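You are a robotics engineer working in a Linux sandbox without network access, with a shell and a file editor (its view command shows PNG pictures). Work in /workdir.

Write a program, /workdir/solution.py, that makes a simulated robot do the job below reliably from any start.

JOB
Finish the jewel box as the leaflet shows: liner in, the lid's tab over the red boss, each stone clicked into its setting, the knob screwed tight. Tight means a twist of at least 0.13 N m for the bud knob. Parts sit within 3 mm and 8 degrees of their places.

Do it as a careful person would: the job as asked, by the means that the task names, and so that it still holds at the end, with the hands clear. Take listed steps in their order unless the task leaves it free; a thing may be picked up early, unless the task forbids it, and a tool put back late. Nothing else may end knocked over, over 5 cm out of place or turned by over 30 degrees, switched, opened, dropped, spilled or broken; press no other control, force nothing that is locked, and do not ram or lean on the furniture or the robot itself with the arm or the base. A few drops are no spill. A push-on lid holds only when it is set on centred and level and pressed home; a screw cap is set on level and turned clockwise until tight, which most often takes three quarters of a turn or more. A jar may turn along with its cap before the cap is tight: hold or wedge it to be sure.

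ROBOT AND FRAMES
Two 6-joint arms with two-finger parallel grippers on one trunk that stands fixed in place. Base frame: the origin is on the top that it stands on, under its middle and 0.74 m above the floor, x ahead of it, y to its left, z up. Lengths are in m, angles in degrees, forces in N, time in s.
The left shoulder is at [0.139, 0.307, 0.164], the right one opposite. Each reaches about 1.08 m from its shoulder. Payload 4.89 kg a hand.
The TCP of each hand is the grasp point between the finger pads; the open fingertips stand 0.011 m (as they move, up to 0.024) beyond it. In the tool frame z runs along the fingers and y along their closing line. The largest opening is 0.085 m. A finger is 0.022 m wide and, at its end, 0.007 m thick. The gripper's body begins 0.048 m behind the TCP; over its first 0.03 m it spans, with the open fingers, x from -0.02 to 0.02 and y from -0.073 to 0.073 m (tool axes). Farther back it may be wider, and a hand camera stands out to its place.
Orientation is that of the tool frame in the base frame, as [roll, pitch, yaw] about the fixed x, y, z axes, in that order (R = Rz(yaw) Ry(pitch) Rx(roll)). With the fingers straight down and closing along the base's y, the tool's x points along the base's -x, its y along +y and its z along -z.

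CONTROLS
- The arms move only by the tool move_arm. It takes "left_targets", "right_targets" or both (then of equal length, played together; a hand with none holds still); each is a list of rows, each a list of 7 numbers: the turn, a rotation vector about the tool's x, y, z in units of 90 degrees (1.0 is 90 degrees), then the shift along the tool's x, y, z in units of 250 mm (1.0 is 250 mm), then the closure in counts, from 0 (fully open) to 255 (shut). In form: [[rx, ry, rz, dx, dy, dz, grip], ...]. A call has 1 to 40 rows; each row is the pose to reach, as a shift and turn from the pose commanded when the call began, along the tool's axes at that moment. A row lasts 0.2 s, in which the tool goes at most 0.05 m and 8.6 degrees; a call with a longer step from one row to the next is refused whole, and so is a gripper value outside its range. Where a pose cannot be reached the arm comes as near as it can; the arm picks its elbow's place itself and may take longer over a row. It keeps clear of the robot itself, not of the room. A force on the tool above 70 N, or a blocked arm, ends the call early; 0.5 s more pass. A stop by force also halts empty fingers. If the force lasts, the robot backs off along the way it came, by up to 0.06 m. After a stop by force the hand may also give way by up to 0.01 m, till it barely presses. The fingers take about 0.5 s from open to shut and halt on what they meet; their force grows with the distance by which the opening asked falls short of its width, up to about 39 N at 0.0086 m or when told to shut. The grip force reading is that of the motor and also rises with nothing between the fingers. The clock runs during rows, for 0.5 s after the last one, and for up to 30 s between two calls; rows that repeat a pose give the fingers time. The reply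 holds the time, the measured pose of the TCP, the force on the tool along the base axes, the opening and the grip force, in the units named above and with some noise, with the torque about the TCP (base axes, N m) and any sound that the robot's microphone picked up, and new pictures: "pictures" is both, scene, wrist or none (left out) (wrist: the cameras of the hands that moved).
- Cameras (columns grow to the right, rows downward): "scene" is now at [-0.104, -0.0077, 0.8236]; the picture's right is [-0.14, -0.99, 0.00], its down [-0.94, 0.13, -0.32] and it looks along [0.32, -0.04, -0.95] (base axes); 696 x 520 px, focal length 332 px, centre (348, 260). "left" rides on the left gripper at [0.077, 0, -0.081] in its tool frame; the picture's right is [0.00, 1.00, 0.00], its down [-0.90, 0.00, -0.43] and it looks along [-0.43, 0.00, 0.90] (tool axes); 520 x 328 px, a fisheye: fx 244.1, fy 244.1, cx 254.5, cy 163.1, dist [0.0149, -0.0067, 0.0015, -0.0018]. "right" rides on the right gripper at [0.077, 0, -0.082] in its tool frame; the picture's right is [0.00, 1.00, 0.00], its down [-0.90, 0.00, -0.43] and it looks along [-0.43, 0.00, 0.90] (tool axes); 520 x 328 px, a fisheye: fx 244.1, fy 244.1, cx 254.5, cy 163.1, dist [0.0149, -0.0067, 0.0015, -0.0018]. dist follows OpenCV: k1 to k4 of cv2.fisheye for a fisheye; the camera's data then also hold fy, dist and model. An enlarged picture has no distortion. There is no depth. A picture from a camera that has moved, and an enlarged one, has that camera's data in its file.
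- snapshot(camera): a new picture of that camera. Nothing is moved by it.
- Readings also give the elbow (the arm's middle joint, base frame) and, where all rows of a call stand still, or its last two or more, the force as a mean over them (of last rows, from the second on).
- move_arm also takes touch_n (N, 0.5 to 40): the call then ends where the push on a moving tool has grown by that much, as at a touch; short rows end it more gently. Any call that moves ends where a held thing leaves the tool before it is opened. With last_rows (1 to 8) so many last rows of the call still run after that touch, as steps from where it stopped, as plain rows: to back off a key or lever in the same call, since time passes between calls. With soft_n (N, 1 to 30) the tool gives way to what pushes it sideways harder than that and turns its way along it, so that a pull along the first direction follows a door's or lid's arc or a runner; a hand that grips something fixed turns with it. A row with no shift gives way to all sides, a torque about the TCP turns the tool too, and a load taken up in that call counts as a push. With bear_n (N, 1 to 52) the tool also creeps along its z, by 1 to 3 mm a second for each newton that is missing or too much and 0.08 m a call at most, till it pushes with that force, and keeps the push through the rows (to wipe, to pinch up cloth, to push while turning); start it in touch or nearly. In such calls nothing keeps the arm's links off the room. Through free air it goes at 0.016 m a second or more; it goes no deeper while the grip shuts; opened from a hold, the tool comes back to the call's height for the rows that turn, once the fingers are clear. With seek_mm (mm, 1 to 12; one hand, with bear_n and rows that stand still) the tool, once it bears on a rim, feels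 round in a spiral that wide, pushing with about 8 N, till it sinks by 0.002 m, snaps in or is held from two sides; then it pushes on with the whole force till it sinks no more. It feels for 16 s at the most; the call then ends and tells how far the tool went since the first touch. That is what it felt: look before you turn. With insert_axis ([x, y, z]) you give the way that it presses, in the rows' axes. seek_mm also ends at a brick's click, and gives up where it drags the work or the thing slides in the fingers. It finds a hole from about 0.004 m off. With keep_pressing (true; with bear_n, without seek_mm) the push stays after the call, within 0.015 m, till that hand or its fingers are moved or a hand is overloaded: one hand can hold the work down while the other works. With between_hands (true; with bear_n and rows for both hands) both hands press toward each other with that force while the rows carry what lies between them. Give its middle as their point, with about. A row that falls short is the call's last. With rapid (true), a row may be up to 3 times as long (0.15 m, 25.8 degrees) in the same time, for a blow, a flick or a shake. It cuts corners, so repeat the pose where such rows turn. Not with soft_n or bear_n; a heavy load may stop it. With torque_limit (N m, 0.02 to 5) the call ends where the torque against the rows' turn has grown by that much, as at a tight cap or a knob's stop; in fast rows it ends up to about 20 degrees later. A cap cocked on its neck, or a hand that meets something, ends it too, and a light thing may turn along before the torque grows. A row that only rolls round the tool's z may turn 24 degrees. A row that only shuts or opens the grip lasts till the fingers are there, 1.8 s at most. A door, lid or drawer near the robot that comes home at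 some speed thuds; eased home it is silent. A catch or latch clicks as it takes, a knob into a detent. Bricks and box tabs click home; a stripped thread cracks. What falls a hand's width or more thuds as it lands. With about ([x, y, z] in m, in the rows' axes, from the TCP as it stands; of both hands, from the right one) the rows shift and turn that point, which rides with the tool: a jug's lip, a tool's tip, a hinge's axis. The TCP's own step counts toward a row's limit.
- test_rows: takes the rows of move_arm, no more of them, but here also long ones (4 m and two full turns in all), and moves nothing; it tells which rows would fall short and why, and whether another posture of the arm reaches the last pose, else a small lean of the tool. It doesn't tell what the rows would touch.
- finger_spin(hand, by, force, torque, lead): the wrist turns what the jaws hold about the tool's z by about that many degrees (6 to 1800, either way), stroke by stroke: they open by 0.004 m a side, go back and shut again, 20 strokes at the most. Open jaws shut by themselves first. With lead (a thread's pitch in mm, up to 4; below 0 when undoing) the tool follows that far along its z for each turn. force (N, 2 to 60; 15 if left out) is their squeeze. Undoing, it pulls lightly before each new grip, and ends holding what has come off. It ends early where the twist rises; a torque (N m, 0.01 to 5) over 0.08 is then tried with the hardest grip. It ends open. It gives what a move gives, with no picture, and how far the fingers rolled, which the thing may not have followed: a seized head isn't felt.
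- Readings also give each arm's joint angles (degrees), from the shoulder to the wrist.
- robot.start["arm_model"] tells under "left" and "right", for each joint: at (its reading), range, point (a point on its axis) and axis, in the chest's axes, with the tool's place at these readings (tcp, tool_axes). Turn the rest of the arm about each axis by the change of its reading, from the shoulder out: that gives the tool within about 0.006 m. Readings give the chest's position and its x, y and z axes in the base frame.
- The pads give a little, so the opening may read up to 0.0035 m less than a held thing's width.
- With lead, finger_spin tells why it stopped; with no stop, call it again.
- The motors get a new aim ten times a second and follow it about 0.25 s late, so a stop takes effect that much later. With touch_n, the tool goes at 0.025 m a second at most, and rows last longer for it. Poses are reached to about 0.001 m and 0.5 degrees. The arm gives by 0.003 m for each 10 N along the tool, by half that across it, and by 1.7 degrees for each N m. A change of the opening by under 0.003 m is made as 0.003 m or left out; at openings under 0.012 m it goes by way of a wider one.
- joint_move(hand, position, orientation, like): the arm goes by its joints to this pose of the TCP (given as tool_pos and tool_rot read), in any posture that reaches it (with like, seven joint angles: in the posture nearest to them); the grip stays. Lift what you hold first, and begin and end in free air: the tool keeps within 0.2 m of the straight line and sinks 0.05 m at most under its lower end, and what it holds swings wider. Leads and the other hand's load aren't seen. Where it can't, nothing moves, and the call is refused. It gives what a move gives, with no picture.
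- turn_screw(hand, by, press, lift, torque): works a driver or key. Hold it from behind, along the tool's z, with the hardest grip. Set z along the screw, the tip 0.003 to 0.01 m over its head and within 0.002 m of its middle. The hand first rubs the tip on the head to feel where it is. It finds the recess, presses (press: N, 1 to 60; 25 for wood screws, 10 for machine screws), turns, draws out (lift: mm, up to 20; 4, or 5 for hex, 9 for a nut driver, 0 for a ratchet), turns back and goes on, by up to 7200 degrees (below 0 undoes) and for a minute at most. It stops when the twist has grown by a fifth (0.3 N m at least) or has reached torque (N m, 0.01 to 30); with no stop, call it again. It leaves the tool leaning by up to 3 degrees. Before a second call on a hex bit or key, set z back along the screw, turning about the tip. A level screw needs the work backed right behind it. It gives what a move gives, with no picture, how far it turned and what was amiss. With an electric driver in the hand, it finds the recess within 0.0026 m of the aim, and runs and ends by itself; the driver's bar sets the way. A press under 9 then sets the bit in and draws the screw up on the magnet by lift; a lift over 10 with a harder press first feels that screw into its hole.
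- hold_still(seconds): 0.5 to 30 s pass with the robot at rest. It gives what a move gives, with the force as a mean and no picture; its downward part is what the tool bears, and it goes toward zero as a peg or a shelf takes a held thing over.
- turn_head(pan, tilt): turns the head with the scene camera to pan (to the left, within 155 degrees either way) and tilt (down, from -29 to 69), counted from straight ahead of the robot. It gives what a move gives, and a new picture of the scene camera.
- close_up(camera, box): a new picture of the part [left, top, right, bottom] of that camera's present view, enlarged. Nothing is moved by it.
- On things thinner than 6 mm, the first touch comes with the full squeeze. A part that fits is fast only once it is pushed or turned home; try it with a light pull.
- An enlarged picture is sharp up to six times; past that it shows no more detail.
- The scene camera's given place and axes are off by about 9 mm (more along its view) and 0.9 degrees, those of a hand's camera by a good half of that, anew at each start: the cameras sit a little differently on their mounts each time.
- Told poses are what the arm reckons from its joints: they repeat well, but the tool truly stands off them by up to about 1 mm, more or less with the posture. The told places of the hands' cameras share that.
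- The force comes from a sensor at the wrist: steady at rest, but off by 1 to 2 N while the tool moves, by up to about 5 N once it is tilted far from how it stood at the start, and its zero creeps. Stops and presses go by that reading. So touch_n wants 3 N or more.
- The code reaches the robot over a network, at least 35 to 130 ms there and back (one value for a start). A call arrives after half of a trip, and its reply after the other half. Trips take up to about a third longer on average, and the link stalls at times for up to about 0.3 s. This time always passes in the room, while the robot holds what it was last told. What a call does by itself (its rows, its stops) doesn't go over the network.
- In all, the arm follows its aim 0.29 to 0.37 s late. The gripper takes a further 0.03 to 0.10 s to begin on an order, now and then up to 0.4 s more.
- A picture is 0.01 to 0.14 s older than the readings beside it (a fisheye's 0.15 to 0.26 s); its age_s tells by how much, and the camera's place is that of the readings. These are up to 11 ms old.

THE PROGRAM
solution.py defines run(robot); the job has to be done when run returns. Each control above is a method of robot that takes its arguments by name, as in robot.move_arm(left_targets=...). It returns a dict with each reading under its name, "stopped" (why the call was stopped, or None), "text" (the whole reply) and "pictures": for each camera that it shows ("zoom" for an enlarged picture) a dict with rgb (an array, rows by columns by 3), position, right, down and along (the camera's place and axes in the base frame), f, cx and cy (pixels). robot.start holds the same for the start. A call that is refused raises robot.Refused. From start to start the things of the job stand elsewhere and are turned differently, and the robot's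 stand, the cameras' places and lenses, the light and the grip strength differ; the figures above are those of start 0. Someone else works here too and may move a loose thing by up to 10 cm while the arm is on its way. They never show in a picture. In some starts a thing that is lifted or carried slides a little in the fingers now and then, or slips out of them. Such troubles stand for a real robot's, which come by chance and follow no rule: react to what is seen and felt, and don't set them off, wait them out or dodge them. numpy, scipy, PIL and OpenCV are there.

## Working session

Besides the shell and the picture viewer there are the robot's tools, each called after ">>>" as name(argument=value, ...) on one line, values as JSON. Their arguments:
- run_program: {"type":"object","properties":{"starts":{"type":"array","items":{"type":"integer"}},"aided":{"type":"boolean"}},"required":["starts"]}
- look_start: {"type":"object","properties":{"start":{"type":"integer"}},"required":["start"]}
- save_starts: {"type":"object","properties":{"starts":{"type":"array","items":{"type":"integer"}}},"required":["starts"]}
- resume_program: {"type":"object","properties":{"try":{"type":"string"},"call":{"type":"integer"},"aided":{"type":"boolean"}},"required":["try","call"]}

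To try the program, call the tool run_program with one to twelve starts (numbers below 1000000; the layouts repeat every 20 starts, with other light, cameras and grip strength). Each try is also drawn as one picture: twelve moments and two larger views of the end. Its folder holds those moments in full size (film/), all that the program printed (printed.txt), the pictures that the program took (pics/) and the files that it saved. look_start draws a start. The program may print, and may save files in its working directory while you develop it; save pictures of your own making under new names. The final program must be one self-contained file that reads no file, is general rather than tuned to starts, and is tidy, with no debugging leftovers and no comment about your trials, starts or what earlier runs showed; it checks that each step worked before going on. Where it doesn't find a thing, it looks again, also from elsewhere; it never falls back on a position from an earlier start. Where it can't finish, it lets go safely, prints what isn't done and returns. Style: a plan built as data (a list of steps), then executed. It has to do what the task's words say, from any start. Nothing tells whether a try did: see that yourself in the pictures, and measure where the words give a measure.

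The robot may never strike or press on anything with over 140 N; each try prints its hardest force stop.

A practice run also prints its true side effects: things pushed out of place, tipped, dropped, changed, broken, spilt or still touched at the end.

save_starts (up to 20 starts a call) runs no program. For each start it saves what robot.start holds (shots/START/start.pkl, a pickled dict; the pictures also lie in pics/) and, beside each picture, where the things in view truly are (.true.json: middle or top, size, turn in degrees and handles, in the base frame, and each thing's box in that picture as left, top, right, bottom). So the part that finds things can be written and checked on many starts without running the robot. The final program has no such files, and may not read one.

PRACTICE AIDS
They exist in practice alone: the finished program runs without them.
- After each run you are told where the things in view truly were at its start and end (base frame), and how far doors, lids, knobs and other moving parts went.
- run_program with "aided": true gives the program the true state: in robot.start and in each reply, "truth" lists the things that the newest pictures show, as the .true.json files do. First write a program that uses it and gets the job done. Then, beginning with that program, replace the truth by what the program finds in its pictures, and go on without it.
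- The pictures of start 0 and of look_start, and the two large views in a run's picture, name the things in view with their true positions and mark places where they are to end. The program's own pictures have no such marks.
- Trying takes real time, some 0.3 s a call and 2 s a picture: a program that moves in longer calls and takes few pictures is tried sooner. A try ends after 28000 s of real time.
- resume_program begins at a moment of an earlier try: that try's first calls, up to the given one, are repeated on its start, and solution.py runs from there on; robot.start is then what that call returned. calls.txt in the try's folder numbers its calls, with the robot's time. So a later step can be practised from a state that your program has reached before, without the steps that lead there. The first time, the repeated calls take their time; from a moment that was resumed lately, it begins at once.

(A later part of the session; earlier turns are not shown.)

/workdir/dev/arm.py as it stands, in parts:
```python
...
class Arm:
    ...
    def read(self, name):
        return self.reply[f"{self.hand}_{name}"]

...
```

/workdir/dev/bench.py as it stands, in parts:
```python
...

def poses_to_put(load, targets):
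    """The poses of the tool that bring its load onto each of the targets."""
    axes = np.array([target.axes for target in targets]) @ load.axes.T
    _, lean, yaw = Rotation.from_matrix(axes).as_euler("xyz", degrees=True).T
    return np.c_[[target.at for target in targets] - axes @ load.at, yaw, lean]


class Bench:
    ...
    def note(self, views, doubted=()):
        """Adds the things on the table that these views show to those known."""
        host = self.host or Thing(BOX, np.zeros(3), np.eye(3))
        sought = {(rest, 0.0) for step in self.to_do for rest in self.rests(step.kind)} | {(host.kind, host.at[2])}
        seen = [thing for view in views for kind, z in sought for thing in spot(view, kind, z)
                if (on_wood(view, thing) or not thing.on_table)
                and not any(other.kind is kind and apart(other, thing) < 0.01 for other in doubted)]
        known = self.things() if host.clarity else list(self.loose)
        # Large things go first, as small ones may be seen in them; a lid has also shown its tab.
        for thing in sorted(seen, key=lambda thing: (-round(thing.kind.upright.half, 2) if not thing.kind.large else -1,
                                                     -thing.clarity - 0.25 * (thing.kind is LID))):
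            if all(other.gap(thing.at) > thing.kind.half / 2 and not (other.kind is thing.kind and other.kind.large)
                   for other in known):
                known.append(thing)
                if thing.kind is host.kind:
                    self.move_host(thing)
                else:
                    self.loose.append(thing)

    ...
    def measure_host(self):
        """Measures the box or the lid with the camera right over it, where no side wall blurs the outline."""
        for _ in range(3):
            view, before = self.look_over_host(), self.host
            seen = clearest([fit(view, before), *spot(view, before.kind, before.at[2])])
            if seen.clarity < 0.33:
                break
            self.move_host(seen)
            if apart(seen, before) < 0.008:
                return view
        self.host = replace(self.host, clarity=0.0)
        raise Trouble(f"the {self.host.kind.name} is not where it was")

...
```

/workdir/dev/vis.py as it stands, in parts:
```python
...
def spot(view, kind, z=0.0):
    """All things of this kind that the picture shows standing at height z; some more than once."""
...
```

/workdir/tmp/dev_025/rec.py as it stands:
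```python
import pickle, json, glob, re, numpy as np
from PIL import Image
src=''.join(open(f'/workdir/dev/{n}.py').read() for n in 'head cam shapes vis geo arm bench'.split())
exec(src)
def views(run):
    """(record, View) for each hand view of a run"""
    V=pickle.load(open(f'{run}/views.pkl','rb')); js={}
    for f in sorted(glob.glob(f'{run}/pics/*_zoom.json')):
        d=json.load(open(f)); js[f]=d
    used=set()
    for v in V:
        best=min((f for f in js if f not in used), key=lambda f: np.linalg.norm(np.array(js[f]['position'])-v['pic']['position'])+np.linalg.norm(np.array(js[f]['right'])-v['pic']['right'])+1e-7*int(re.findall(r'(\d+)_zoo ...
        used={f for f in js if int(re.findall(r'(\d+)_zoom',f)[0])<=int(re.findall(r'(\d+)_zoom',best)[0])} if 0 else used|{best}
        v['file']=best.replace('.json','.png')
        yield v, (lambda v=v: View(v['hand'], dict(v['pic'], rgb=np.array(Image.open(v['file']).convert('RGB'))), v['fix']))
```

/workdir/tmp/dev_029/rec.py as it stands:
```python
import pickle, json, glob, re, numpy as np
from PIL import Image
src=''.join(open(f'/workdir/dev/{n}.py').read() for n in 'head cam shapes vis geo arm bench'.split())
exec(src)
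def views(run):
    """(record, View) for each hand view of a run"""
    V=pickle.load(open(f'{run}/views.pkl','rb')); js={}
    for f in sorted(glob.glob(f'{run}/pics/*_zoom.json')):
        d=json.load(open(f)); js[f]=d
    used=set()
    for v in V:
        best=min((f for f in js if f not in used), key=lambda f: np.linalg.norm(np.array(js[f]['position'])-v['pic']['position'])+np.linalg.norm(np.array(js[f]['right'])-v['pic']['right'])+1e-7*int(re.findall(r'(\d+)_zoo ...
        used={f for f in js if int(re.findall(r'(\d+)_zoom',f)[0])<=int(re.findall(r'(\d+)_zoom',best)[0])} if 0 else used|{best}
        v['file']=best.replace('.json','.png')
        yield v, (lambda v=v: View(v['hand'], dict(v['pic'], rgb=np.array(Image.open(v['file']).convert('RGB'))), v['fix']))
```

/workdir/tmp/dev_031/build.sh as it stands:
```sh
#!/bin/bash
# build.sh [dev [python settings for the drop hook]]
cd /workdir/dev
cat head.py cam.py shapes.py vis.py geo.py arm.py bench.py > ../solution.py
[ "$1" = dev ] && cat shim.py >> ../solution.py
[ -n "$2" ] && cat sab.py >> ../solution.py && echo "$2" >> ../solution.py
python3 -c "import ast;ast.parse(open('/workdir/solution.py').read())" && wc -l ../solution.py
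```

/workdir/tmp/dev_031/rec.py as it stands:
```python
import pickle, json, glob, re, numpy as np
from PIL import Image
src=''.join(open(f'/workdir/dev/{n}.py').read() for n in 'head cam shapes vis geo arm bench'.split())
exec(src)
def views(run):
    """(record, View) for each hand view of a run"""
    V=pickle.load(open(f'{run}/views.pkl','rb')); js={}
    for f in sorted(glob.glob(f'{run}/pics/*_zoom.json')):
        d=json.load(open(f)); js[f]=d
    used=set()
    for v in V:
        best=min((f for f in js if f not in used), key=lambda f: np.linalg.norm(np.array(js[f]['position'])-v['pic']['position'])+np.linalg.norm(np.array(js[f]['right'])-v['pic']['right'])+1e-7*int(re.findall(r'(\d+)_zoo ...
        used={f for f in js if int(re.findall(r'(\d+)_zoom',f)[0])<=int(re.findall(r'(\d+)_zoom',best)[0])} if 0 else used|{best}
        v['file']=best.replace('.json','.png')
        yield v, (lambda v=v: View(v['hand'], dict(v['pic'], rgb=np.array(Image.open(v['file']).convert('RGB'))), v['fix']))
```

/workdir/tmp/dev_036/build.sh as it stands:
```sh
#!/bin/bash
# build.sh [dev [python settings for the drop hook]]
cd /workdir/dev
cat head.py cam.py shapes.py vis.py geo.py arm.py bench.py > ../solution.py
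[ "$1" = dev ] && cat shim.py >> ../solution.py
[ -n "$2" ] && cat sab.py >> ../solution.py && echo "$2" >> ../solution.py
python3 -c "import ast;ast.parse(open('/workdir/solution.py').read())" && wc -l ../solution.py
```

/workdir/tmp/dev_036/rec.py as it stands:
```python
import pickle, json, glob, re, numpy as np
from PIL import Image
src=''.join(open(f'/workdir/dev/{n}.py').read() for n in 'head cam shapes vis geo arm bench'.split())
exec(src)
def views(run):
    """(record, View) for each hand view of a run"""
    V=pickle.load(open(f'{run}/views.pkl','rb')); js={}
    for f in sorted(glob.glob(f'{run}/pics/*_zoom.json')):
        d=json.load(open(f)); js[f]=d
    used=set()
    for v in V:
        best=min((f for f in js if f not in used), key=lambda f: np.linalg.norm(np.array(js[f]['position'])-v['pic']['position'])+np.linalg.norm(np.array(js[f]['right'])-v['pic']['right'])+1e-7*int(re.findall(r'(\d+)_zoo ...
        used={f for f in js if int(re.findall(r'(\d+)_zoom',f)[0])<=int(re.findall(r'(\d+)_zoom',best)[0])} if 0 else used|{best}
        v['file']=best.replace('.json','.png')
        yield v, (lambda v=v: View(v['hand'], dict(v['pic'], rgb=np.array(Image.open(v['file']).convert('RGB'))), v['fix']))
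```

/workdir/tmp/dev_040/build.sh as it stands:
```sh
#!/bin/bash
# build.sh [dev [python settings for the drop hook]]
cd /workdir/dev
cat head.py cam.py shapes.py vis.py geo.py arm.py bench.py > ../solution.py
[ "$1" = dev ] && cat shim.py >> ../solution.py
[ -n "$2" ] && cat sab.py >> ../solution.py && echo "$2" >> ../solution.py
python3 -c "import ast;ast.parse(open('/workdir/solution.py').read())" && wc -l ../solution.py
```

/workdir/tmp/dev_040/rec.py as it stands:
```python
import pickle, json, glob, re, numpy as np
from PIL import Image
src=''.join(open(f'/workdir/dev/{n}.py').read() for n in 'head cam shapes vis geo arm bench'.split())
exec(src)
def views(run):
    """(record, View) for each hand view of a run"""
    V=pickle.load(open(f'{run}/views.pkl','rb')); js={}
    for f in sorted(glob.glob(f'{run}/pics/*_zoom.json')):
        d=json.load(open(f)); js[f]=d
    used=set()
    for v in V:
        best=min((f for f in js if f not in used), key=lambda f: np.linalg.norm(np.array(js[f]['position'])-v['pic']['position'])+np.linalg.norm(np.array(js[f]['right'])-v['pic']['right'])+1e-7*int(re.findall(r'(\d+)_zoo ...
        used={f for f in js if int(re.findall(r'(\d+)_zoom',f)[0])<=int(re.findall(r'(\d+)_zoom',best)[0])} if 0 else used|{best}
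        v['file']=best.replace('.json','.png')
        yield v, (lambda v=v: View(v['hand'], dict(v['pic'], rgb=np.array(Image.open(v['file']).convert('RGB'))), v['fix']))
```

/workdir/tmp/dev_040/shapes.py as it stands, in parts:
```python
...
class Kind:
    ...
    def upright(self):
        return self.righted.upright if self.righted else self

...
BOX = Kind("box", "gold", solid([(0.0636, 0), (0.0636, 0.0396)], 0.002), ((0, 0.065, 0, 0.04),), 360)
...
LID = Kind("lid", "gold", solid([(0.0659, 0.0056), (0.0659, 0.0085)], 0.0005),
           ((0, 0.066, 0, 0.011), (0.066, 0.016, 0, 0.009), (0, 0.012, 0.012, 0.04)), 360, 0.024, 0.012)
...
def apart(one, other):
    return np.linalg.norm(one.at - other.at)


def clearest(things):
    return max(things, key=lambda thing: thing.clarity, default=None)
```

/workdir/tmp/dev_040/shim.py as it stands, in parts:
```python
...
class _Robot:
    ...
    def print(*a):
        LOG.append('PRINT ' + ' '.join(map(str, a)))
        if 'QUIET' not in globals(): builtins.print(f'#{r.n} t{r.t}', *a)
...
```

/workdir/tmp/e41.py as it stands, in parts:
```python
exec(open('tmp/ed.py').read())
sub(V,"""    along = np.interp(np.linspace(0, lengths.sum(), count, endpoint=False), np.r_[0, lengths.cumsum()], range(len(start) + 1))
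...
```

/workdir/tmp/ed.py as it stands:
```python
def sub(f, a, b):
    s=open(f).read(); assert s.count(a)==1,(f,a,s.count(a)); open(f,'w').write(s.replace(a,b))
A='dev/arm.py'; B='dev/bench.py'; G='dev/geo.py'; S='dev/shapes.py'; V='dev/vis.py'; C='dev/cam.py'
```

```bash
cd /workdir; cat > tmp/e42.py <<'E'
exec(open('tmp/ed.py').read())
sub(B,"""        # Large things go first, as small ones may be seen in them; a lid has also shown its tab.
        for thing in sorted(seen, key=lambda thing: (-round(thing.kind.upright.half, 2) if not thing.kind.large else -1,
                                                     -thing.clarity - 0.25 * (thing.kind is LID))):
""","""        for thing in sorted(seen, key=precedence):
""")
sub(B,"""def poses_to_put(load, targets):""","""def precedence(thing):
    \"\"\"Which reading of a patch counts first: the lid, which has shown its tab, then the larger, then the clearer.\"\"\"
    size = 1 if thing.kind.large else round(thing.kind.upright.half, 2)
    return thing.kind is not LID, -size, -thing.clarity


def poses_to_put(load, targets):""")
sub(B,"""            if seen.clarity < 0.33:
                break
""","""            lids = [lid for lid in spot(view, LID) if apart(lid, seen) < 0.04] if seen.kind is BOX else []
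            if seen.clarity < 0.33 or clearest([seen, *lids]) is not seen:
                break
""")
sub(B,"""        self.host = replace(self.host, clarity=0.0)
        raise""","""        self.mistaken.append(surmised)
        self.host = replace(self.host, clarity=0.0)
        raise""")
sub(B,"""outline.\"\"\"
        for _ in range(3):
            view, before""","""outline.\"\"\"
        surmised = self.host
        for _ in range(3):
            view, before""")
E
python3 tmp/e42.py; cat > tmp/t_bl.py <<'E'
import sys; sys.path.insert(0,'/workdir/dev')
from rec import *
from multiprocessing import Pool
def one(d):
    cv2.setNumThreads(1)
    L=open(d+'/log.txt').read().split('\n'); n=0; R=[]
    V={v['n']:g for v,g in views(d)}
    for l in L:
        if l.startswith('#'): n=int(l.split()[0][1:])
        m=re.match(r'< measure_host +<box (\[.*\]) y(\S+) c(\S+)>',l)
        if m and len(R)<2:
            at=np.array(eval(m[1]))/1e3; v=V[n]()
            R.append((float(m[3]),[round(t.clarity,2) for t in spot(v,LID) if np.linalg.norm(t.at-at)<0.04]))
    return d[5:],R
with Pool(8) as p:
    for d,R in p.map(one,sorted(glob.glob('runs/03[167]_*')+glob.glob('runs/042_*'))):
        if any(r[1] for r in R) or '17' in d: print(d,R)
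E
python3 tmp/t_bl.py; grep -E "survey|find_host|PRINT|measure_host" runs/037_start17/log.txt | grep -v "^>" | head -8 | cut -c1-120
```

```text
037_start17 [(0.41, [np.float64(0.56)]), (0.93, [])]
037_start7 [(0.86, [np.float64(0.4)]), (0.93, [])]
042_start17 [(0.33, [np.float64(0.64)]), (0.4, [np.float64(0.53)])]
042_start7 [(0.93, [np.float64(0.45)]), (0.92, [])]
< survey  <box [15.2, -153.9, -0.0] y89.7 c0.96> <liner [202.5, -242.0, 0.0] y112.5 c0.96> <lotus [142.1, 107.9, 0.0] y5
< measure_host  <box [9.7, -157.8, -0.0] y89.7 c0.41>
< find_host  <box [9.7, -157.8, -0.0] y179.7 c0.41>
PRINT To fit the liner: no hand can get there.
! measure_host: the box is not where it was
! find_host: the box is not where it was
PRINT To fit the liner: the box is not where it was.
< survey  <box [133.4, 2.4, -0.0] y-180.0 c0.72> <liner [200.9, -240.0, 0.0] y112.6 c0.97> <lid [31.1, -228.6, 0.0] y-0.
```

```bash
cd /workdir; python3 - <<'E'
for n in 'head cam shapes vis geo arm bench'.split():
    f=f'dev/{n}.py'; s=open(f).read().strip('\n')+'\n'
    open(f,'w').write(s if n=='head' else '\n\n'+s)
E
dev/build.sh dev; cp -r dev tmp/dev_043; cat dev/rep.py
```

```text
1368 ../solution.py
import sys,glob,re
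for d in sorted(glob.glob(f'/workdir/runs/{sys.argv[1]}_start*'),key=lambda d:int(d.split('start')[-1])):
    try: L=open(d+'/log.txt').read().split('\n')
    except FileNotFoundError: print(d,'no log'); continue
    cl=lambda pat:[float(m[1]) for l in L if (m:=re.match(pat+r'.*c(\d\.\d\d)>',l))]
    mn=lambda v:min(v) if v else None
    tw=[m[1] for l in L if (m:=re.search(r" 3 {'bear_n': 5}.* M(\S+)",l))]
    print(d.split('/')[-1],'tests',sum(' test ' in l for l in L),'ref',sum('REFUSED' in l for l in L),'setdown',sum(l.startswith('> set_down') for l in L),'surveys',sum(l.startswith('> survey') for l in L),
      'seek',sum('seek_mm' in l for l in L),'hard',sum("'bear_n': 48" in l for l in L),'host',mn(cl('< measure_host')),'part',mn(cl('< measure_part')),'held',mn(cl('< check_load')),
      'snaps',sum("'snap'" in l for l in L),'other',[m[1] for l in L if (m:=re.search("'heard': '([^']*)'",l)) and m[1]!='snap'],
      'rolled',sum(float(m[1]) for l in L if (m:=re.search(r"rolled': (-?[\d.]+)",l))),'twist',len(tw),*tw[-3:])
```

>>> run_program(starts=[44,45,46,47,48,49,50,51,52,53,54,55])

```text
start 44: the program ran to its end; ended at 699 s after 511 calls; force stops 0; side effects: none; picture: runs/043_start44/film.png
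truly, at the start (base frame, m): velvet liner middle [0.222, -0.217, 0.013], turned 109.0 degrees; jewel box lid middle [0.014, -0.27, 0.02], turned 111.0 degrees; lotus collar middle [0.138, 0.057, 0.004], turned 85.0 degrees; square turquoise stone middle [0.215, 0.062, 0.007], turned 97.0 degrees; square turquoise stone middle [0.26, 0.083, 0.007], turned 102.0 degrees; square turquoise stone middle [0.085, 0.18, 0.007], turned 102.0 degrees; square turquoise stone middle [0.168, 0.301, 0.007], turned 127.0 degrees; round coral stone middle [0.209, 0.121, 0.008], turned 70.0 degrees; round coral stone middle [0.111, 0.139, 0.008], turned 162.0 degrees; round lapis stone middle [0.28, 0.172, 0.008], turned 78.0 degrees; round lapis stone middle [0.145, 0.239, 0.008], turned 82.0 degrees; bud knob middle [-0.023, 0.128, 0.014], turned 124.0 degrees
truly, at the end (base frame, m): velvet liner middle [0.131, -0.05, 0.017], turned 90.0 degrees; jewel box lid middle [0.139, -0.05, 0.054], turned 89.0 degrees; lotus collar middle [0.131, -0.049, 0.061], turned 155.0 degrees; square turquoise stone middle [0.085, -0.094, 0.052], turned 179.0 degrees; square turquoise stone middle [0.086, -0.004, 0.052], turned -91.0 degrees; square turquoise stone middle [0.176, -0.005, 0.052], turned -1.0 degrees; square turquoise stone middle [0.175, -0.095, 0.052], turned 179.0 degrees; round coral stone middle [0.086, -0.049, 0.052], turned 70.0 degrees; round coral stone middle [0.176, -0.05, 0.052], turned 163.0 degrees; round lapis stone middle [0.13, -0.095, 0.052], turned 75.0 degrees; round lapis stone middle [0.131, -0.005, 0.052], turned 73.0 degrees; bud knob middle [0.131, -0.05, 0.079], turned 59.0 degrees
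#74 t89.1 To fit the lid: the lid slid in the fingers.
#150 t178.9 To fit the turquoise stone: the turquoise stone slid in the fingers.
calls 511 time 699.1 cpu 16

start 45: the program ran to its end; ended at 756 s after 544 calls; force stops 0; side effects: none; picture: runs/043_start45/film.png
truly, at the start (base frame, m): velvet liner middle [0.233, -0.239, 0.013], turned 93.0 degrees; jewel box lid middle [0.051, -0.163, 0.02], turned 100.0 degrees; lotus collar middle [0.094, 0.16, 0.004], turned 106.0 degrees; square turquoise stone middle [0.284, 0.154, 0.007], turned 95.0 degrees; square turquoise stone middle [0.218, 0.13, 0.007], turned 121.0 degrees; square turquoise stone middle [0.25, 0.19, 0.007], turned 92.0 degrees; square turquoise stone middle [0.072, 0.239, 0.007], turned 118.0 degrees; round coral stone middle [0.14, 0.214, 0.008], turned 94.0 degrees; round coral stone middle [0.259, 0.302, 0.008], turned 128.0 degrees; round lapis stone middle [0.218, 0.292, 0.008], turned 70.0 degrees; round lapis stone middle [0.171, 0.283, 0.008], turned 119.0 degrees; bud knob middle [0.038, 0.294, 0.014], turned 83.0 degrees
truly, at the end (base frame, m): jewel box lid middle [0.138, 0.0, 0.054], turned 89.0 degrees; lotus collar middle [0.131, 0.0, 0.061], turned 154.0 degrees; square turquoise stone middle [0.176, 0.045, 0.052], turned -1.0 degrees; square turquoise stone middle [0.085, -0.044, 0.052], turned 0.0 degrees; square turquoise stone middle [0.086, 0.046, 0.052], turned 180.0 degrees; square turquoise stone middle [0.175, -0.045, 0.052], turned -1.0 degrees; round coral stone middle [0.175, 0.0, 0.052], turned 94.0 degrees; round coral stone middle [0.085, 0.001, 0.052], turned 130.0 degrees; round lapis stone middle [0.13, -0.045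, 0.052], turned 70.0 degrees; round lapis stone middle [0.131, 0.045, 0.052], turned 100.0 degrees; bud knob middle [0.13, 0.0, 0.079], turned 160.0 degrees
#149 t189.4 To fit the turquoise stone: the turquoise stone slid in the fingers.
#262 t306.0 To fit the turquoise stone: the turquoise stone slid in the fingers.
#428 t474.6 To fit the lotus collar: the lotus collar slid in the fingers.
calls 544 time 755.7 cpu 18

start 46: the program ran to its end; ended at 670 s after 464 calls; force stops 0; side effects: none; picture: runs/043_start46/film.png
truly, at the start (base frame, m): velvet liner middle [0.198, -0.247, 0.013], turned 99.0 degrees; jewel box lid middle [0.032, -0.268, 0.02], turned 88.0 degrees; lotus collar middle [0.078, 0.083, 0.004], turned 115.0 degrees; square turquoise stone middle [0.285, 0.06, 0.007], turned 65.0 degrees; square turquoise stone middle [0.24, 0.054, 0.007], turned 97.0 degrees; square turquoise stone middle [0.014, 0.147, 0.007], turned 136.0 degrees; square turquoise stone middle [0.257, 0.188, 0.007], turned 121.0 degrees; round coral stone middle [0.085, 0.177, 0.008], turned 70.0 degrees; round coral stone middle [0.152, 0.201, 0.008], turned 111.0 degrees; round lapis stone middle [0.105, 0.282, 0.008], turned 116.0 degrees; round lapis stone middle [0.248, 0.28, 0.008], turned 128.0 degrees; bud knob middle [0.09, 0.223, 0.014], turned 74.0 degrees
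truly, at the end (base frame, m): jewel box lid middle [0.139, -0.048, 0.054], turned 89.0 degrees; lotus collar middle [0.131, -0.047, 0.061], turned 59.0 degrees; square turquoise stone middle [0.176, -0.093, 0.052], turned 89.0 degrees; square turquoise stone middle [0.086, -0.002, 0.052], turned 90.0 degrees; square turquoise stone middle [0.086, -0.092, 0.052], turned 88.0 degrees; square turquoise stone middle [0.176, -0.003, 0.052], turned 179.0 degrees; round coral stone middle [0.176, -0.048, 0.052], turned 11.0 degrees; round coral stone middle [0.086, -0.047, 0.052], turned 109.0 degrees; round lapis stone middle [0.131, -0.003, 0.052], turned 175.0 degrees; round lapis stone middle [0.131, -0.093, 0.052], turned 136.0 degrees; bud knob middle [0.131, -0.048, 0.079], turned 65.0 degrees
#74 t92.7 To fit the lid: the lid slid in the fingers.
#96 t118.6 To fit the lid: the fingers did not get the lid.
calls 464 time 670.4 cpu 12

start 47: the program ran to its end; ended at 591 s after 392 calls; force stops 0; side effects: none; picture: runs/043_start47/film.png
truly, at the start (base frame, m): velvet liner middle [0.218, -0.243, 0.013], turned 94.0 degrees; jewel box lid middle [0.024, -0.238, 0.02], turned 105.0 degrees; lotus collar middle [0.083, 0.251, 0.004], turned 109.0 degrees; square turquoise stone middle [0.283, 0.093, 0.007], turned 54.0 degrees; square turquoise stone middle [0.244, 0.061, 0.007], turned 82.0 degrees; square turquoise stone middle [0.062, 0.104, 0.007], turned 80.0 degrees; square turquoise stone middle [0.012, 0.22, 0.007], turned 158.0 degrees; round coral stone middle [0.255, 0.232, 0.008], turned 63.0 degrees; round coral stone middle [0.218, 0.238, 0.008], turned 86.0 degrees; round lapis stone middle [0.157, 0.15, 0.008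], turned 89.0 degrees; round lapis stone middle [0.177, 0.277, 0.008], turned 85.0 degrees; bud knob middle [-0.012, 0.301, 0.014], turned 66.0 degrees
truly, at the end (base frame, m): jewel box lid middle [0.139, 0.0, 0.054], turned 89.0 degrees; lotus collar middle [0.131, 0.0, 0.061], turned 149.0 degrees; square turquoise stone middle [0.086, 0.046, 0.052], turned 178.0 degrees; square turquoise stone middle [0.085, -0.044, 0.052], turned 89.0 degrees; square turquoise stone middle [0.176, 0.044, 0.052], turned 179.0 degrees; square turquoise stone middle [0.175, -0.046, 0.052], turned 179.0 degrees; round coral stone middle [0.086, 0.001, 0.052], turned 62.0 degrees; round coral stone middle [0.175, -0.001, 0.052], turned 85.0 degrees; round lapis stone middle [0.13, -0.045, 0.052], turned 88.0 degrees; round lapis stone middle [0.131, 0.045, 0.052], turned 84.0 degrees; bud knob middle [0.131, 0.0, 0.079], turned 157.0 degrees
calls 392 time 590.6 cpu 10

start 48: the program ran to its end; ended at 643 s after 433 calls; force stops 0; side effects: none; picture: runs/043_start48/film.png
truly, at the start (base frame, m): velvet liner middle [0.206, -0.201, 0.013], turned 87.0 degrees; jewel box lid middle [0.034, -0.256, 0.02], turned 77.0 degrees; lotus collar middle [-0.041, 0.106, 0.004], turned 72.0 degrees; square turquoise stone middle [0.257, 0.14, 0.007], turned 33.0 degrees; square turquoise stone middle [0.183, 0.07, 0.007], turned 120.0 degrees; square turquoise stone middle [0.033, 0.095, 0.007], turned 127.0 degrees; square turquoise stone middle [0.1, 0.175, 0.007], turned 134.0 degrees; round coral stone middle [0.134, 0.076, 0.008], turned 88.0 degrees; round coral stone middle [0.028, 0.17, 0.008], turned 121.0 degrees; round lapis stone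 middle [0.289, 0.215, 0.008], turned 54.0 degrees; round lapis stone middle [0.226, 0.275, 0.008], turned 101.0 degrees; bud knob middle [0.023, 0.245, 0.014], turned 116.0 degrees
truly, at the end (base frame, m): jewel box lid middle [0.14, -0.051, 0.054], turned 89.0 degrees; lotus collar middle [0.131, -0.052, 0.061], turned 31.0 degrees; square turquoise stone middle [0.086, -0.095, 0.052], turned -1.0 degrees; square turquoise stone middle [0.087, -0.005, 0.052], turned 89.0 degrees; square turquoise stone middle [0.177, -0.006, 0.052], turned 90.0 degrees; square turquoise stone middle [0.176, -0.096, 0.052], turned -91.0 degrees; round coral stone middle [0.087, -0.05, 0.052], turned 88.0 degrees; round coral stone middle [0.176, -0.051, 0.052], turned 121.0 degrees; round lapis stone middle [0.131, -0.096, 0.052], turned 53.0 degrees; round lapis stone middle [0.132, -0.006, 0.052], turned 101.0 degrees; bud knob middle [0.132, -0.051, 0.079], turned -110.0 degrees
#74 t89.3 To fit the lid: the lid slid in the fingers.
calls 433 time 642.7 cpu 11

start 49: the program ran to its end; ended at 626 s after 442 calls; force stops 0; side effects: none; picture: runs/043_start49/film.png
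truly, at the start (base frame, m): velvet liner middle [0.224, -0.16, 0.013], turned 109.0 degrees; jewel box lid middle [0.032, -0.142, 0.02], turned 106.0 degrees; lotus collar middle [0.09, 0.179, 0.004], turned 77.0 degrees; square turquoise stone middle [0.227, 0.169, 0.007], turned 78.0 degrees; square turquoise stone middle [0.161, 0.219, 0.007], turned 79.0 degrees; square turquoise stone middle [0.077, 0.247, 0.007], turned 131.0 degrees; square turquoise stone middle [0.055, 0.29, 0.007], turned 147.0 degrees; round coral stone middle [0.275, 0.153, 0.008], turned 67.0 degrees; round coral stone middle [0.166, 0.282, 0.008], turned 90.0 degrees; round lapis stone middle [0.294, 0.215, 0.008], turned 108.0 degrees; round lapis stone middle [0.271, 0.33, 0.008], turned 101.0 degrees; bud knob middle [-0.045, 0.318, 0.014], turned 103.0 degrees; jewel box middle [0.131, 0.05, 0.02], turned 90.0 degrees
truly, at the end (base frame, m): jewel box lid middle [0.14, 0.051, 0.054], turned 89.0 degrees; lotus collar middle [0.132, 0.051, 0.061], turned 152.0 degrees; square turquoise stone middle [0.086, 0.007, 0.052], turned 89.0 degrees; square turquoise stone middle [0.178, 0.095, 0.052], turned 179.0 degrees; square turquoise stone middle [0.176, 0.005, 0.052], turned 179.0 degrees; square turquoise stone middle [0.088, 0.097, 0.052], turned -90.0 degrees; round coral stone middle [0.087, 0.052, 0.052], turned 57.0 degrees; round coral stone middle [0.177, 0.05, 0.052], turned 89.0 degrees; round lapis stone middle [0.133, 0.096, 0.052], turned 106.0 degrees; round lapis stone middle [0.131, 0.006, 0.052], turned 100.0 degrees; bud knob middle [0.132, 0.051, 0.079], turned -147.0 degrees
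calls 442 time 625.5 cpu 11

start 50: the program ran to its end; ended at 614 s after 418 calls; force stops 0; side effects: none; picture: runs/043_start50/film.png
truly, at the start (base frame, m): velvet liner middle [0.22, -0.277, 0.013], turned 89.0 degrees; jewel box lid middle [0.004, -0.234, 0.02], turned 60.0 degrees; lotus collar middle [0.093, 0.099, 0.004], turned 94.0 degrees; square turquoise stone middle [0.157, 0.068, 0.007], turned 110.0 degrees; square turquoise stone middle [0.214, 0.075, 0.007], turned 117.0 degrees; square turquoise stone middle [0.258, 0.064, 0.007], turned 145.0 degrees; square turquoise stone middle [0.105, 0.293, 0.007], turned 111.0 degrees; round coral stone middle [0.185, 0.167, 0.008], turned 111.0 degrees; round coral stone middle [0.041, 0.159, 0.008], turned 112.0 degrees; round lapis stone middle [0.159, 0.278, 0.008], turned 101.0 degrees; round lapis stone middle [0.294, 0.247, 0.008], turned 64.0 degrees; bud knob middle [-0.006, 0.227, 0.014], turned 91.0 degrees
truly, at the end (base frame, m): jewel box lid middle [0.138, -0.05, 0.054], turned 89.0 degrees; lotus collar middle [0.13, -0.05, 0.061], turned 120.0 degrees; square turquoise stone middle [0.085, -0.004, 0.052], turned 180.0 degrees; square turquoise stone middle [0.084, -0.094, 0.052], turned 89.0 degrees; square turquoise stone middle [0.175, -0.006, 0.052], turned -1.0 degrees; square turquoise stone middle [0.174, -0.096, 0.052], turned 179.0 degrees; round coral stone middle [0.085, -0.049, 0.052], turned 109.0 degrees; round coral stone middle [0.175, -0.051, 0.052], turned 112.0 degrees; round lapis stone middle [0.13, -0.005, 0.052], turned 96.0 degrees; round lapis stone middle [0.129, -0.095, 0.052], turned 63.0 degrees; bud knob middle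 [0.13, -0.05, 0.079], turned 82.0 degrees
calls 418 time 613.6 cpu 11

start 51: the program ran to its end; ended at 622 s after 421 calls; force stops 0; side effects: none; picture: runs/043_start51/film.png
truly, at the start (base frame, m): velvet liner middle [0.205, -0.302, 0.013], turned 72.0 degrees; jewel box lid middle [0.034, -0.277, 0.02], turned 93.0 degrees; lotus collar middle [0.057, 0.141, 0.004], turned 64.0 degrees; square turquoise stone middle [0.288, 0.069, 0.007], turned 43.0 degrees; square turquoise stone middle [0.154, 0.085, 0.007], turned 82.0 degrees; square turquoise stone middle [0.128, 0.152, 0.007], turned 128.0 degrees; square turquoise stone middle [0.017, 0.201, 0.007], turned 146.0 degrees; round coral stone middle [0.272, 0.163, 0.008], turned 90.0 degrees; round coral stone middle [0.192, 0.169, 0.008], turned 89.0 degrees; round lapis stone middle [0.279, 0.114, 0.008], turned 50.0 degrees; round lapis stone middle [0.238, 0.299, 0.008], turned 93.0 degrees; bud knob middle [0.076, 0.216, 0.014], turned 96.0 degrees
truly, at the end (base frame, m): jewel box lid middle [0.138, -0.05, 0.054], turned 90.0 degrees; lotus collar middle [0.13, -0.05, 0.061], turned 59.0 degrees; square turquoise stone middle [0.175, -0.005, 0.052], turned -90.0 degrees; square turquoise stone middle [0.085, -0.095, 0.052], turned 90.0 degrees; square turquoise stone middle [0.085, -0.005, 0.052], turned 90.0 degrees; square turquoise stone middle [0.175, -0.095, 0.052], turned -90.0 degrees; round coral stone middle [0.085, -0.05, 0.052], turned 135.0 degrees; round coral stone middle [0.175, -0.05, 0.052], turned 88.0 degrees; round lapis stone middle [0.13, -0.095, 0.052], turned 50.0 degrees; round lapis stone middle [0.13, -0.005, 0.052], turned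 93.0 degrees; bud knob middle [0.13, -0.05, 0.079], turned 91.0 degrees
#74 t90.7 To fit the lid: the lid slid in the fingers.
calls 421 time 622.1 cpu 11

start 52: the program ran to its end; ended at 648 s after 421 calls; force stops 0; side effects: none; picture: runs/043_start52/film.png
truly, at the start (base frame, m): velvet liner middle [0.241, -0.221, 0.013], turned 87.0 degrees; jewel box lid middle [0.056, -0.252, 0.02], turned 87.0 degrees; lotus collar middle [0.088, 0.094, 0.004], turned 52.0 degrees; square turquoise stone middle [0.242, -0.003, 0.007], turned 68.0 degrees; square turquoise stone middle [0.026, 0.075, 0.007], turned 73.0 degrees; square turquoise stone middle [0.165, 0.107, 0.007], turned 120.0 degrees; square turquoise stone middle [0.253, 0.298, 0.007], turned 147.0 degrees; round coral stone middle [0.247, 0.18, 0.008], turned 101.0 degrees; round coral stone middle [0.035, 0.141, 0.008], turned 134.0 degrees; round lapis stone middle [0.154, 0.158, 0.008], turned 101.0 degrees; bud knob middle [0.066, 0.193, 0.014], turned 116.0 degrees
truly, at the end (base frame, m): velvet liner middle [0.131, -0.05, 0.017], turned 90.0 degrees; jewel box lid middle [0.138, -0.05, 0.054], turned 90.0 degrees; lotus collar middle [0.131, -0.05, 0.061], turned 30.0 degrees; square turquoise stone middle [0.085, -0.095, 0.052], turned 90.0 degrees; square turquoise stone middle [0.175, -0.095, 0.052], turned 1.0 degrees; square turquoise stone middle [0.086, -0.005, 0.052], turned 0.0 degrees; square turquoise stone middle [0.176, -0.005, 0.052], turned -90.0 degrees; round coral stone middle [0.085, -0.05, 0.052], turned -80.0 degrees; round coral stone middle [0.175, -0.05, 0.052], turned 179.0 degrees; round lapis stone middle [0.131, -0.005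, 0.052], turned 101.0 degrees; round lapis stone middle [0.13, -0.095, 0.052], turned 135.0 degrees; bud knob middle [0.13, -0.05, 0.079], turned 109.0 degrees
calls 421 time 647.8 cpu 11

start 53: the program ran to its end; ended at 647 s after 423 calls; force stops 0; side effects: none; picture: runs/043_start53/film.png
truly, at the start (base frame, m): velvet liner middle [0.233, -0.257, 0.013], turned 100.0 degrees; jewel box lid middle [0.043, -0.245, 0.02], turned 75.0 degrees; lotus collar middle [0.002, 0.161, 0.004], turned 125.0 degrees; square turquoise stone middle [0.089, 0.159, 0.007], turned 87.0 degrees; square turquoise stone middle [0.197, 0.105, 0.007], turned 129.0 degrees; square turquoise stone middle [0.094, 0.089, 0.007], turned 127.0 degrees; square turquoise stone middle [0.145, 0.184, 0.007], turned 164.0 degrees; round coral stone middle [0.14, 0.108, 0.008], turned 69.0 degrees; round coral stone middle [0.028, 0.245, 0.008], turned 121.0 degrees; round lapis stone middle [0.221, 0.147, 0.008], turned 67.0 degrees; round lapis stone middle [0.2, 0.339, 0.008], turned 67.0 degrees; bud knob middle [-0.012, 0.096, 0.014], turned 94.0 degrees
truly, at the end (base frame, m): jewel box lid middle [0.139, -0.05, 0.054], turned 90.0 degrees; lotus collar middle [0.132, -0.051, 0.061], turned 86.0 degrees; square turquoise stone middle [0.176, -0.095, 0.052], turned 90.0 degrees; square turquoise stone middle [0.086, -0.095, 0.052], turned 90.0 degrees; square turquoise stone middle [0.087, -0.005, 0.052], turned 90.0 degrees; square turquoise stone middle [0.177, -0.005, 0.052], turned -90.0 degrees; round coral stone middle [0.086, -0.05, 0.052], turned 70.0 degrees; round coral stone middle [0.176, -0.05, 0.052], turned 90.0 degrees; round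 lapis stone middle [0.131, -0.095, 0.052], turned 70.0 degrees; round lapis stone middle [0.132, -0.005, 0.052], turned 71.0 degrees; bud knob middle [0.131, -0.05, 0.079], turned 12.0 degrees
calls 423 time 646.6 cpu 11

start 54: the program ran to its end; ended at 660 s after 472 calls; force stops 0; side effects: none; picture: runs/043_start54/film.png
truly, at the start (base frame, m): velvet liner middle [0.219, -0.169, 0.013], turned 61.0 degrees; jewel box lid middle [0.016, -0.152, 0.02], turned 120.0 degrees; lotus collar middle [0.054, 0.193, 0.004], turned 65.0 degrees; square turquoise stone middle [0.237, 0.152, 0.007], turned 84.0 degrees; square turquoise stone middle [0.117, 0.211, 0.007], turned 136.0 degrees; square turquoise stone middle [0.005, 0.138, 0.007], turned 147.0 degrees; square turquoise stone middle [0.142, 0.267, 0.007], turned 148.0 degrees; round coral stone middle [0.113, 0.159, 0.008], turned 98.0 degrees; round coral stone middle [0.273, 0.34, 0.008], turned 133.0 degrees; round lapis stone middle [0.171, 0.339, 0.008], turned 110.0 degrees; round lapis stone middle [0.115, 0.324, 0.008], turned 98.0 degrees; bud knob middle [-0.022, 0.315, 0.014], turned 52.0 degrees; jewel box middle [0.131, 0.05, 0.02], turned 90.0 degrees
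truly, at the end (base frame, m): velvet liner middle [0.131, 0.05, 0.017], turned 90.0 degrees; jewel box lid middle [0.138, 0.05, 0.054], turned 90.0 degrees; lotus collar middle [0.13, 0.05, 0.061], turned 58.0 degrees; square turquoise stone middle [0.084, 0.005, 0.052], turned 90.0 degrees; square turquoise stone middle [0.174, 0.005, 0.052], turned 89.0 degrees; square turquoise stone middle [0.085, 0.095, 0.052], turned 90.0 degrees; square turquoise stone middle [0.175, 0.095, 0.052], turned -180.0 degrees; round coral stone middle [0.175, 0.05, 0.052], turned 169.0 degrees; round coral stone middle [0.085, 0.05, 0.052], turned 133.0 degrees; round lapis stone middle [0.129, 0.005, 0.052], turned 125.0 degrees; round lapis stone middle [0.13, 0.095, 0.052], turned 161.0 degrees; bud knob middle [0.13, 0.05, 0.079], turned 163.0 degrees
calls 472 time 659.6 cpu 12

start 55: the program ran to its end; ended at 705 s after 474 calls; force stops 0; side effects: none; picture: runs/043_start55/film.png
truly, at the start (base frame, m): velvet liner middle [0.198, -0.22, 0.013], turned 71.0 degrees; jewel box lid middle [-0.018, -0.266, 0.02], turned 100.0 degrees; lotus collar middle [-0.036, 0.122, 0.004], turned 85.0 degrees; square turquoise stone middle [0.228, 0.035, 0.007], turned 68.0 degrees; square turquoise stone middle [0.089, 0.146, 0.007], turned 87.0 degrees; square turquoise stone middle [0.012, 0.123, 0.007], turned 79.0 degrees; square turquoise stone middle [0.072, 0.257, 0.007], turned 168.0 degrees; round coral stone middle [0.263, 0.146, 0.008], turned 97.0 degrees; round coral stone middle [0.046, 0.218, 0.008], turned 125.0 degrees; round lapis stone middle [0.214, 0.161, 0.008], turned 105.0 degrees; round lapis stone middle [0.222, 0.328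, 0.008], turned 121.0 degrees; bud knob middle [0.0, 0.237, 0.014], turned 115.0 degrees
truly, at the end (base frame, m): jewel box lid middle [0.138, -0.05, 0.054], turned 90.0 degrees; lotus collar middle [0.131, -0.05, 0.061], turned 56.0 degrees; square turquoise stone middle [0.085, -0.095, 0.052], turned -179.0 degrees; square turquoise stone middle [0.175, -0.095, 0.052], turned -180.0 degrees; square turquoise stone middle [0.175, -0.005, 0.052], turned 89.0 degrees; square turquoise stone middle [0.085, -0.005, 0.052], turned 0.0 degrees; round coral stone middle [0.085, -0.05, 0.052], turned 99.0 degrees; round coral stone middle [0.175, -0.05, 0.052], turned 127.0 degrees; round lapis stone middle [0.13, -0.095, 0.052], turned 105.0 degrees; round lapis stone middle [0.13, -0.005, 0.052], turned 121.0 degrees; bud knob middle [0.13, -0.05, 0.079], turned 107.0 degrees
#190 t236.1 To fit the turquoise stone: the turquoise stone slid in the fingers.
calls 474 time 705.4 cpu 14
```

```bash
cd /workdir; python3 dev/rep.py 043; grep -A14 "PRINT To fit the lid: the lid slid" runs/043_start46/log.txt | cut -c1-150 | head -0; n=$(grep -n "did not get the lid" runs/043_start46/log.txt | head -1 | cut -d: -f1); sed -n "$((n-8)),$((n+22))p" runs/043_start46/log.txt | grep -E "measure_part|survey|pick|touch" | cut -c1-220
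```

```text
043_start44 tests 0 ref 0 setdown 3 surveys 1 seek 0 hard 0 host 0.75 part 0.61 held 0.33 snaps 8 other [] rolled 2151.0 twist 3 0.14 0.22 0.25
043_start45 tests 0 ref 0 setdown 4 surveys 1 seek 0 hard 0 host 0.62 part 0.8 held 0.34 snaps 8 other [] rolled 2151.0 twist 2 0.27 0.31
043_start46 tests 0 ref 0 setdown 2 surveys 2 seek 0 hard 0 host 0.76 part 0.64 held 0.48 snaps 8 other [] rolled 2152.0 twist 4 0.22 0.23 0.25
043_start47 tests 0 ref 0 setdown 0 surveys 1 seek 0 hard 0 host 0.78 part 0.75 held 0.49 snaps 8 other [] rolled 2149.0 twist 2 0.26 0.38
043_start48 tests 0 ref 0 setdown 1 surveys 1 seek 0 hard 0 host 0.5 part 0.68 held 0.43 snaps 8 other [] rolled 2152.0 twist 2 0.21 0.29
043_start49 tests 0 ref 0 setdown 2 surveys 1 seek 0 hard 0 host 0.62 part 0.67 held 0.4 snaps 8 other [] rolled 2142.0 twist 12 0.1 0.2 0.31
043_start50 tests 0 ref 0 setdown 1 surveys 1 seek 0 hard 0 host 0.74 part 0.65 held 0.35 snaps 8 other [] rolled 2151.0 twist 11 0.15 0.16 0.25
043_start51 tests 0 ref 0 setdown 1 surveys 1 seek 0 hard 0 host 0.68 part 0.65 held 0.38 snaps 8 other [] rolled 2147.0 twist 4 0.17 0.21 0.22
043_start52 tests 0 ref 0 setdown 1 surveys 1 seek 0 hard 0 host 0.6 part 0.71 held 0.38 snaps 8 other [] rolled 2149.0 twist 2 0.2 0.19
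043_start53 tests 1 ref 0 setdown 1 surveys 1 seek 0 hard 0 host 0.62 part 0.6 held 0.43 snaps 8 other [] rolled 2142.0 twist 5 0.15 0.23 0.26
043_start54 tests 0 ref 0 setdown 4 surveys 1 seek 0 hard 0 host 0.72 part 0.68 held 0.37 snaps 8 other [] rolled 2131.0 twist 15 0.06 0.17 0.21
043_start55 tests 0 ref 0 setdown 3 surveys 1 seek 0 hard 0 host 0.8 part 0.79 held 0.44 snaps 8 other [] rolled 2148.0 twist 4 0.14 0.21 0.19
> measure_part <lid [159.9, -220.2, 0.0] y-0.0 c1.00> 
< measure_part <lid [160.1, -220.1, 0.0] y0.2 c0.72> 
#95 move_ l t117.1 15 {'touch_n': 4} [0.1601, -0.2206, 0.0355] [-180.0, -0.1, 0.1] F[-0.5, 0.0, 0.3] M0.0 w0.0376   e[-0.0, -0.5, -0.4]
! pick: the fingers did not get the lid
> survey 
< survey  <box [130.4, -49.8, -0.0] y0.1 c0.91> <lid [65.1, -227.7, 0.0] y-0.8 c0.57> <lotus [78.2, 82.1, 0.0] y89.1 c0.87> <coral [84.6, 175.5, -0.0] y46.7 c1.00> <coral [151.7, 199.3, -0.0] y4.1 c1.00> <lapis [104.5, 2
```

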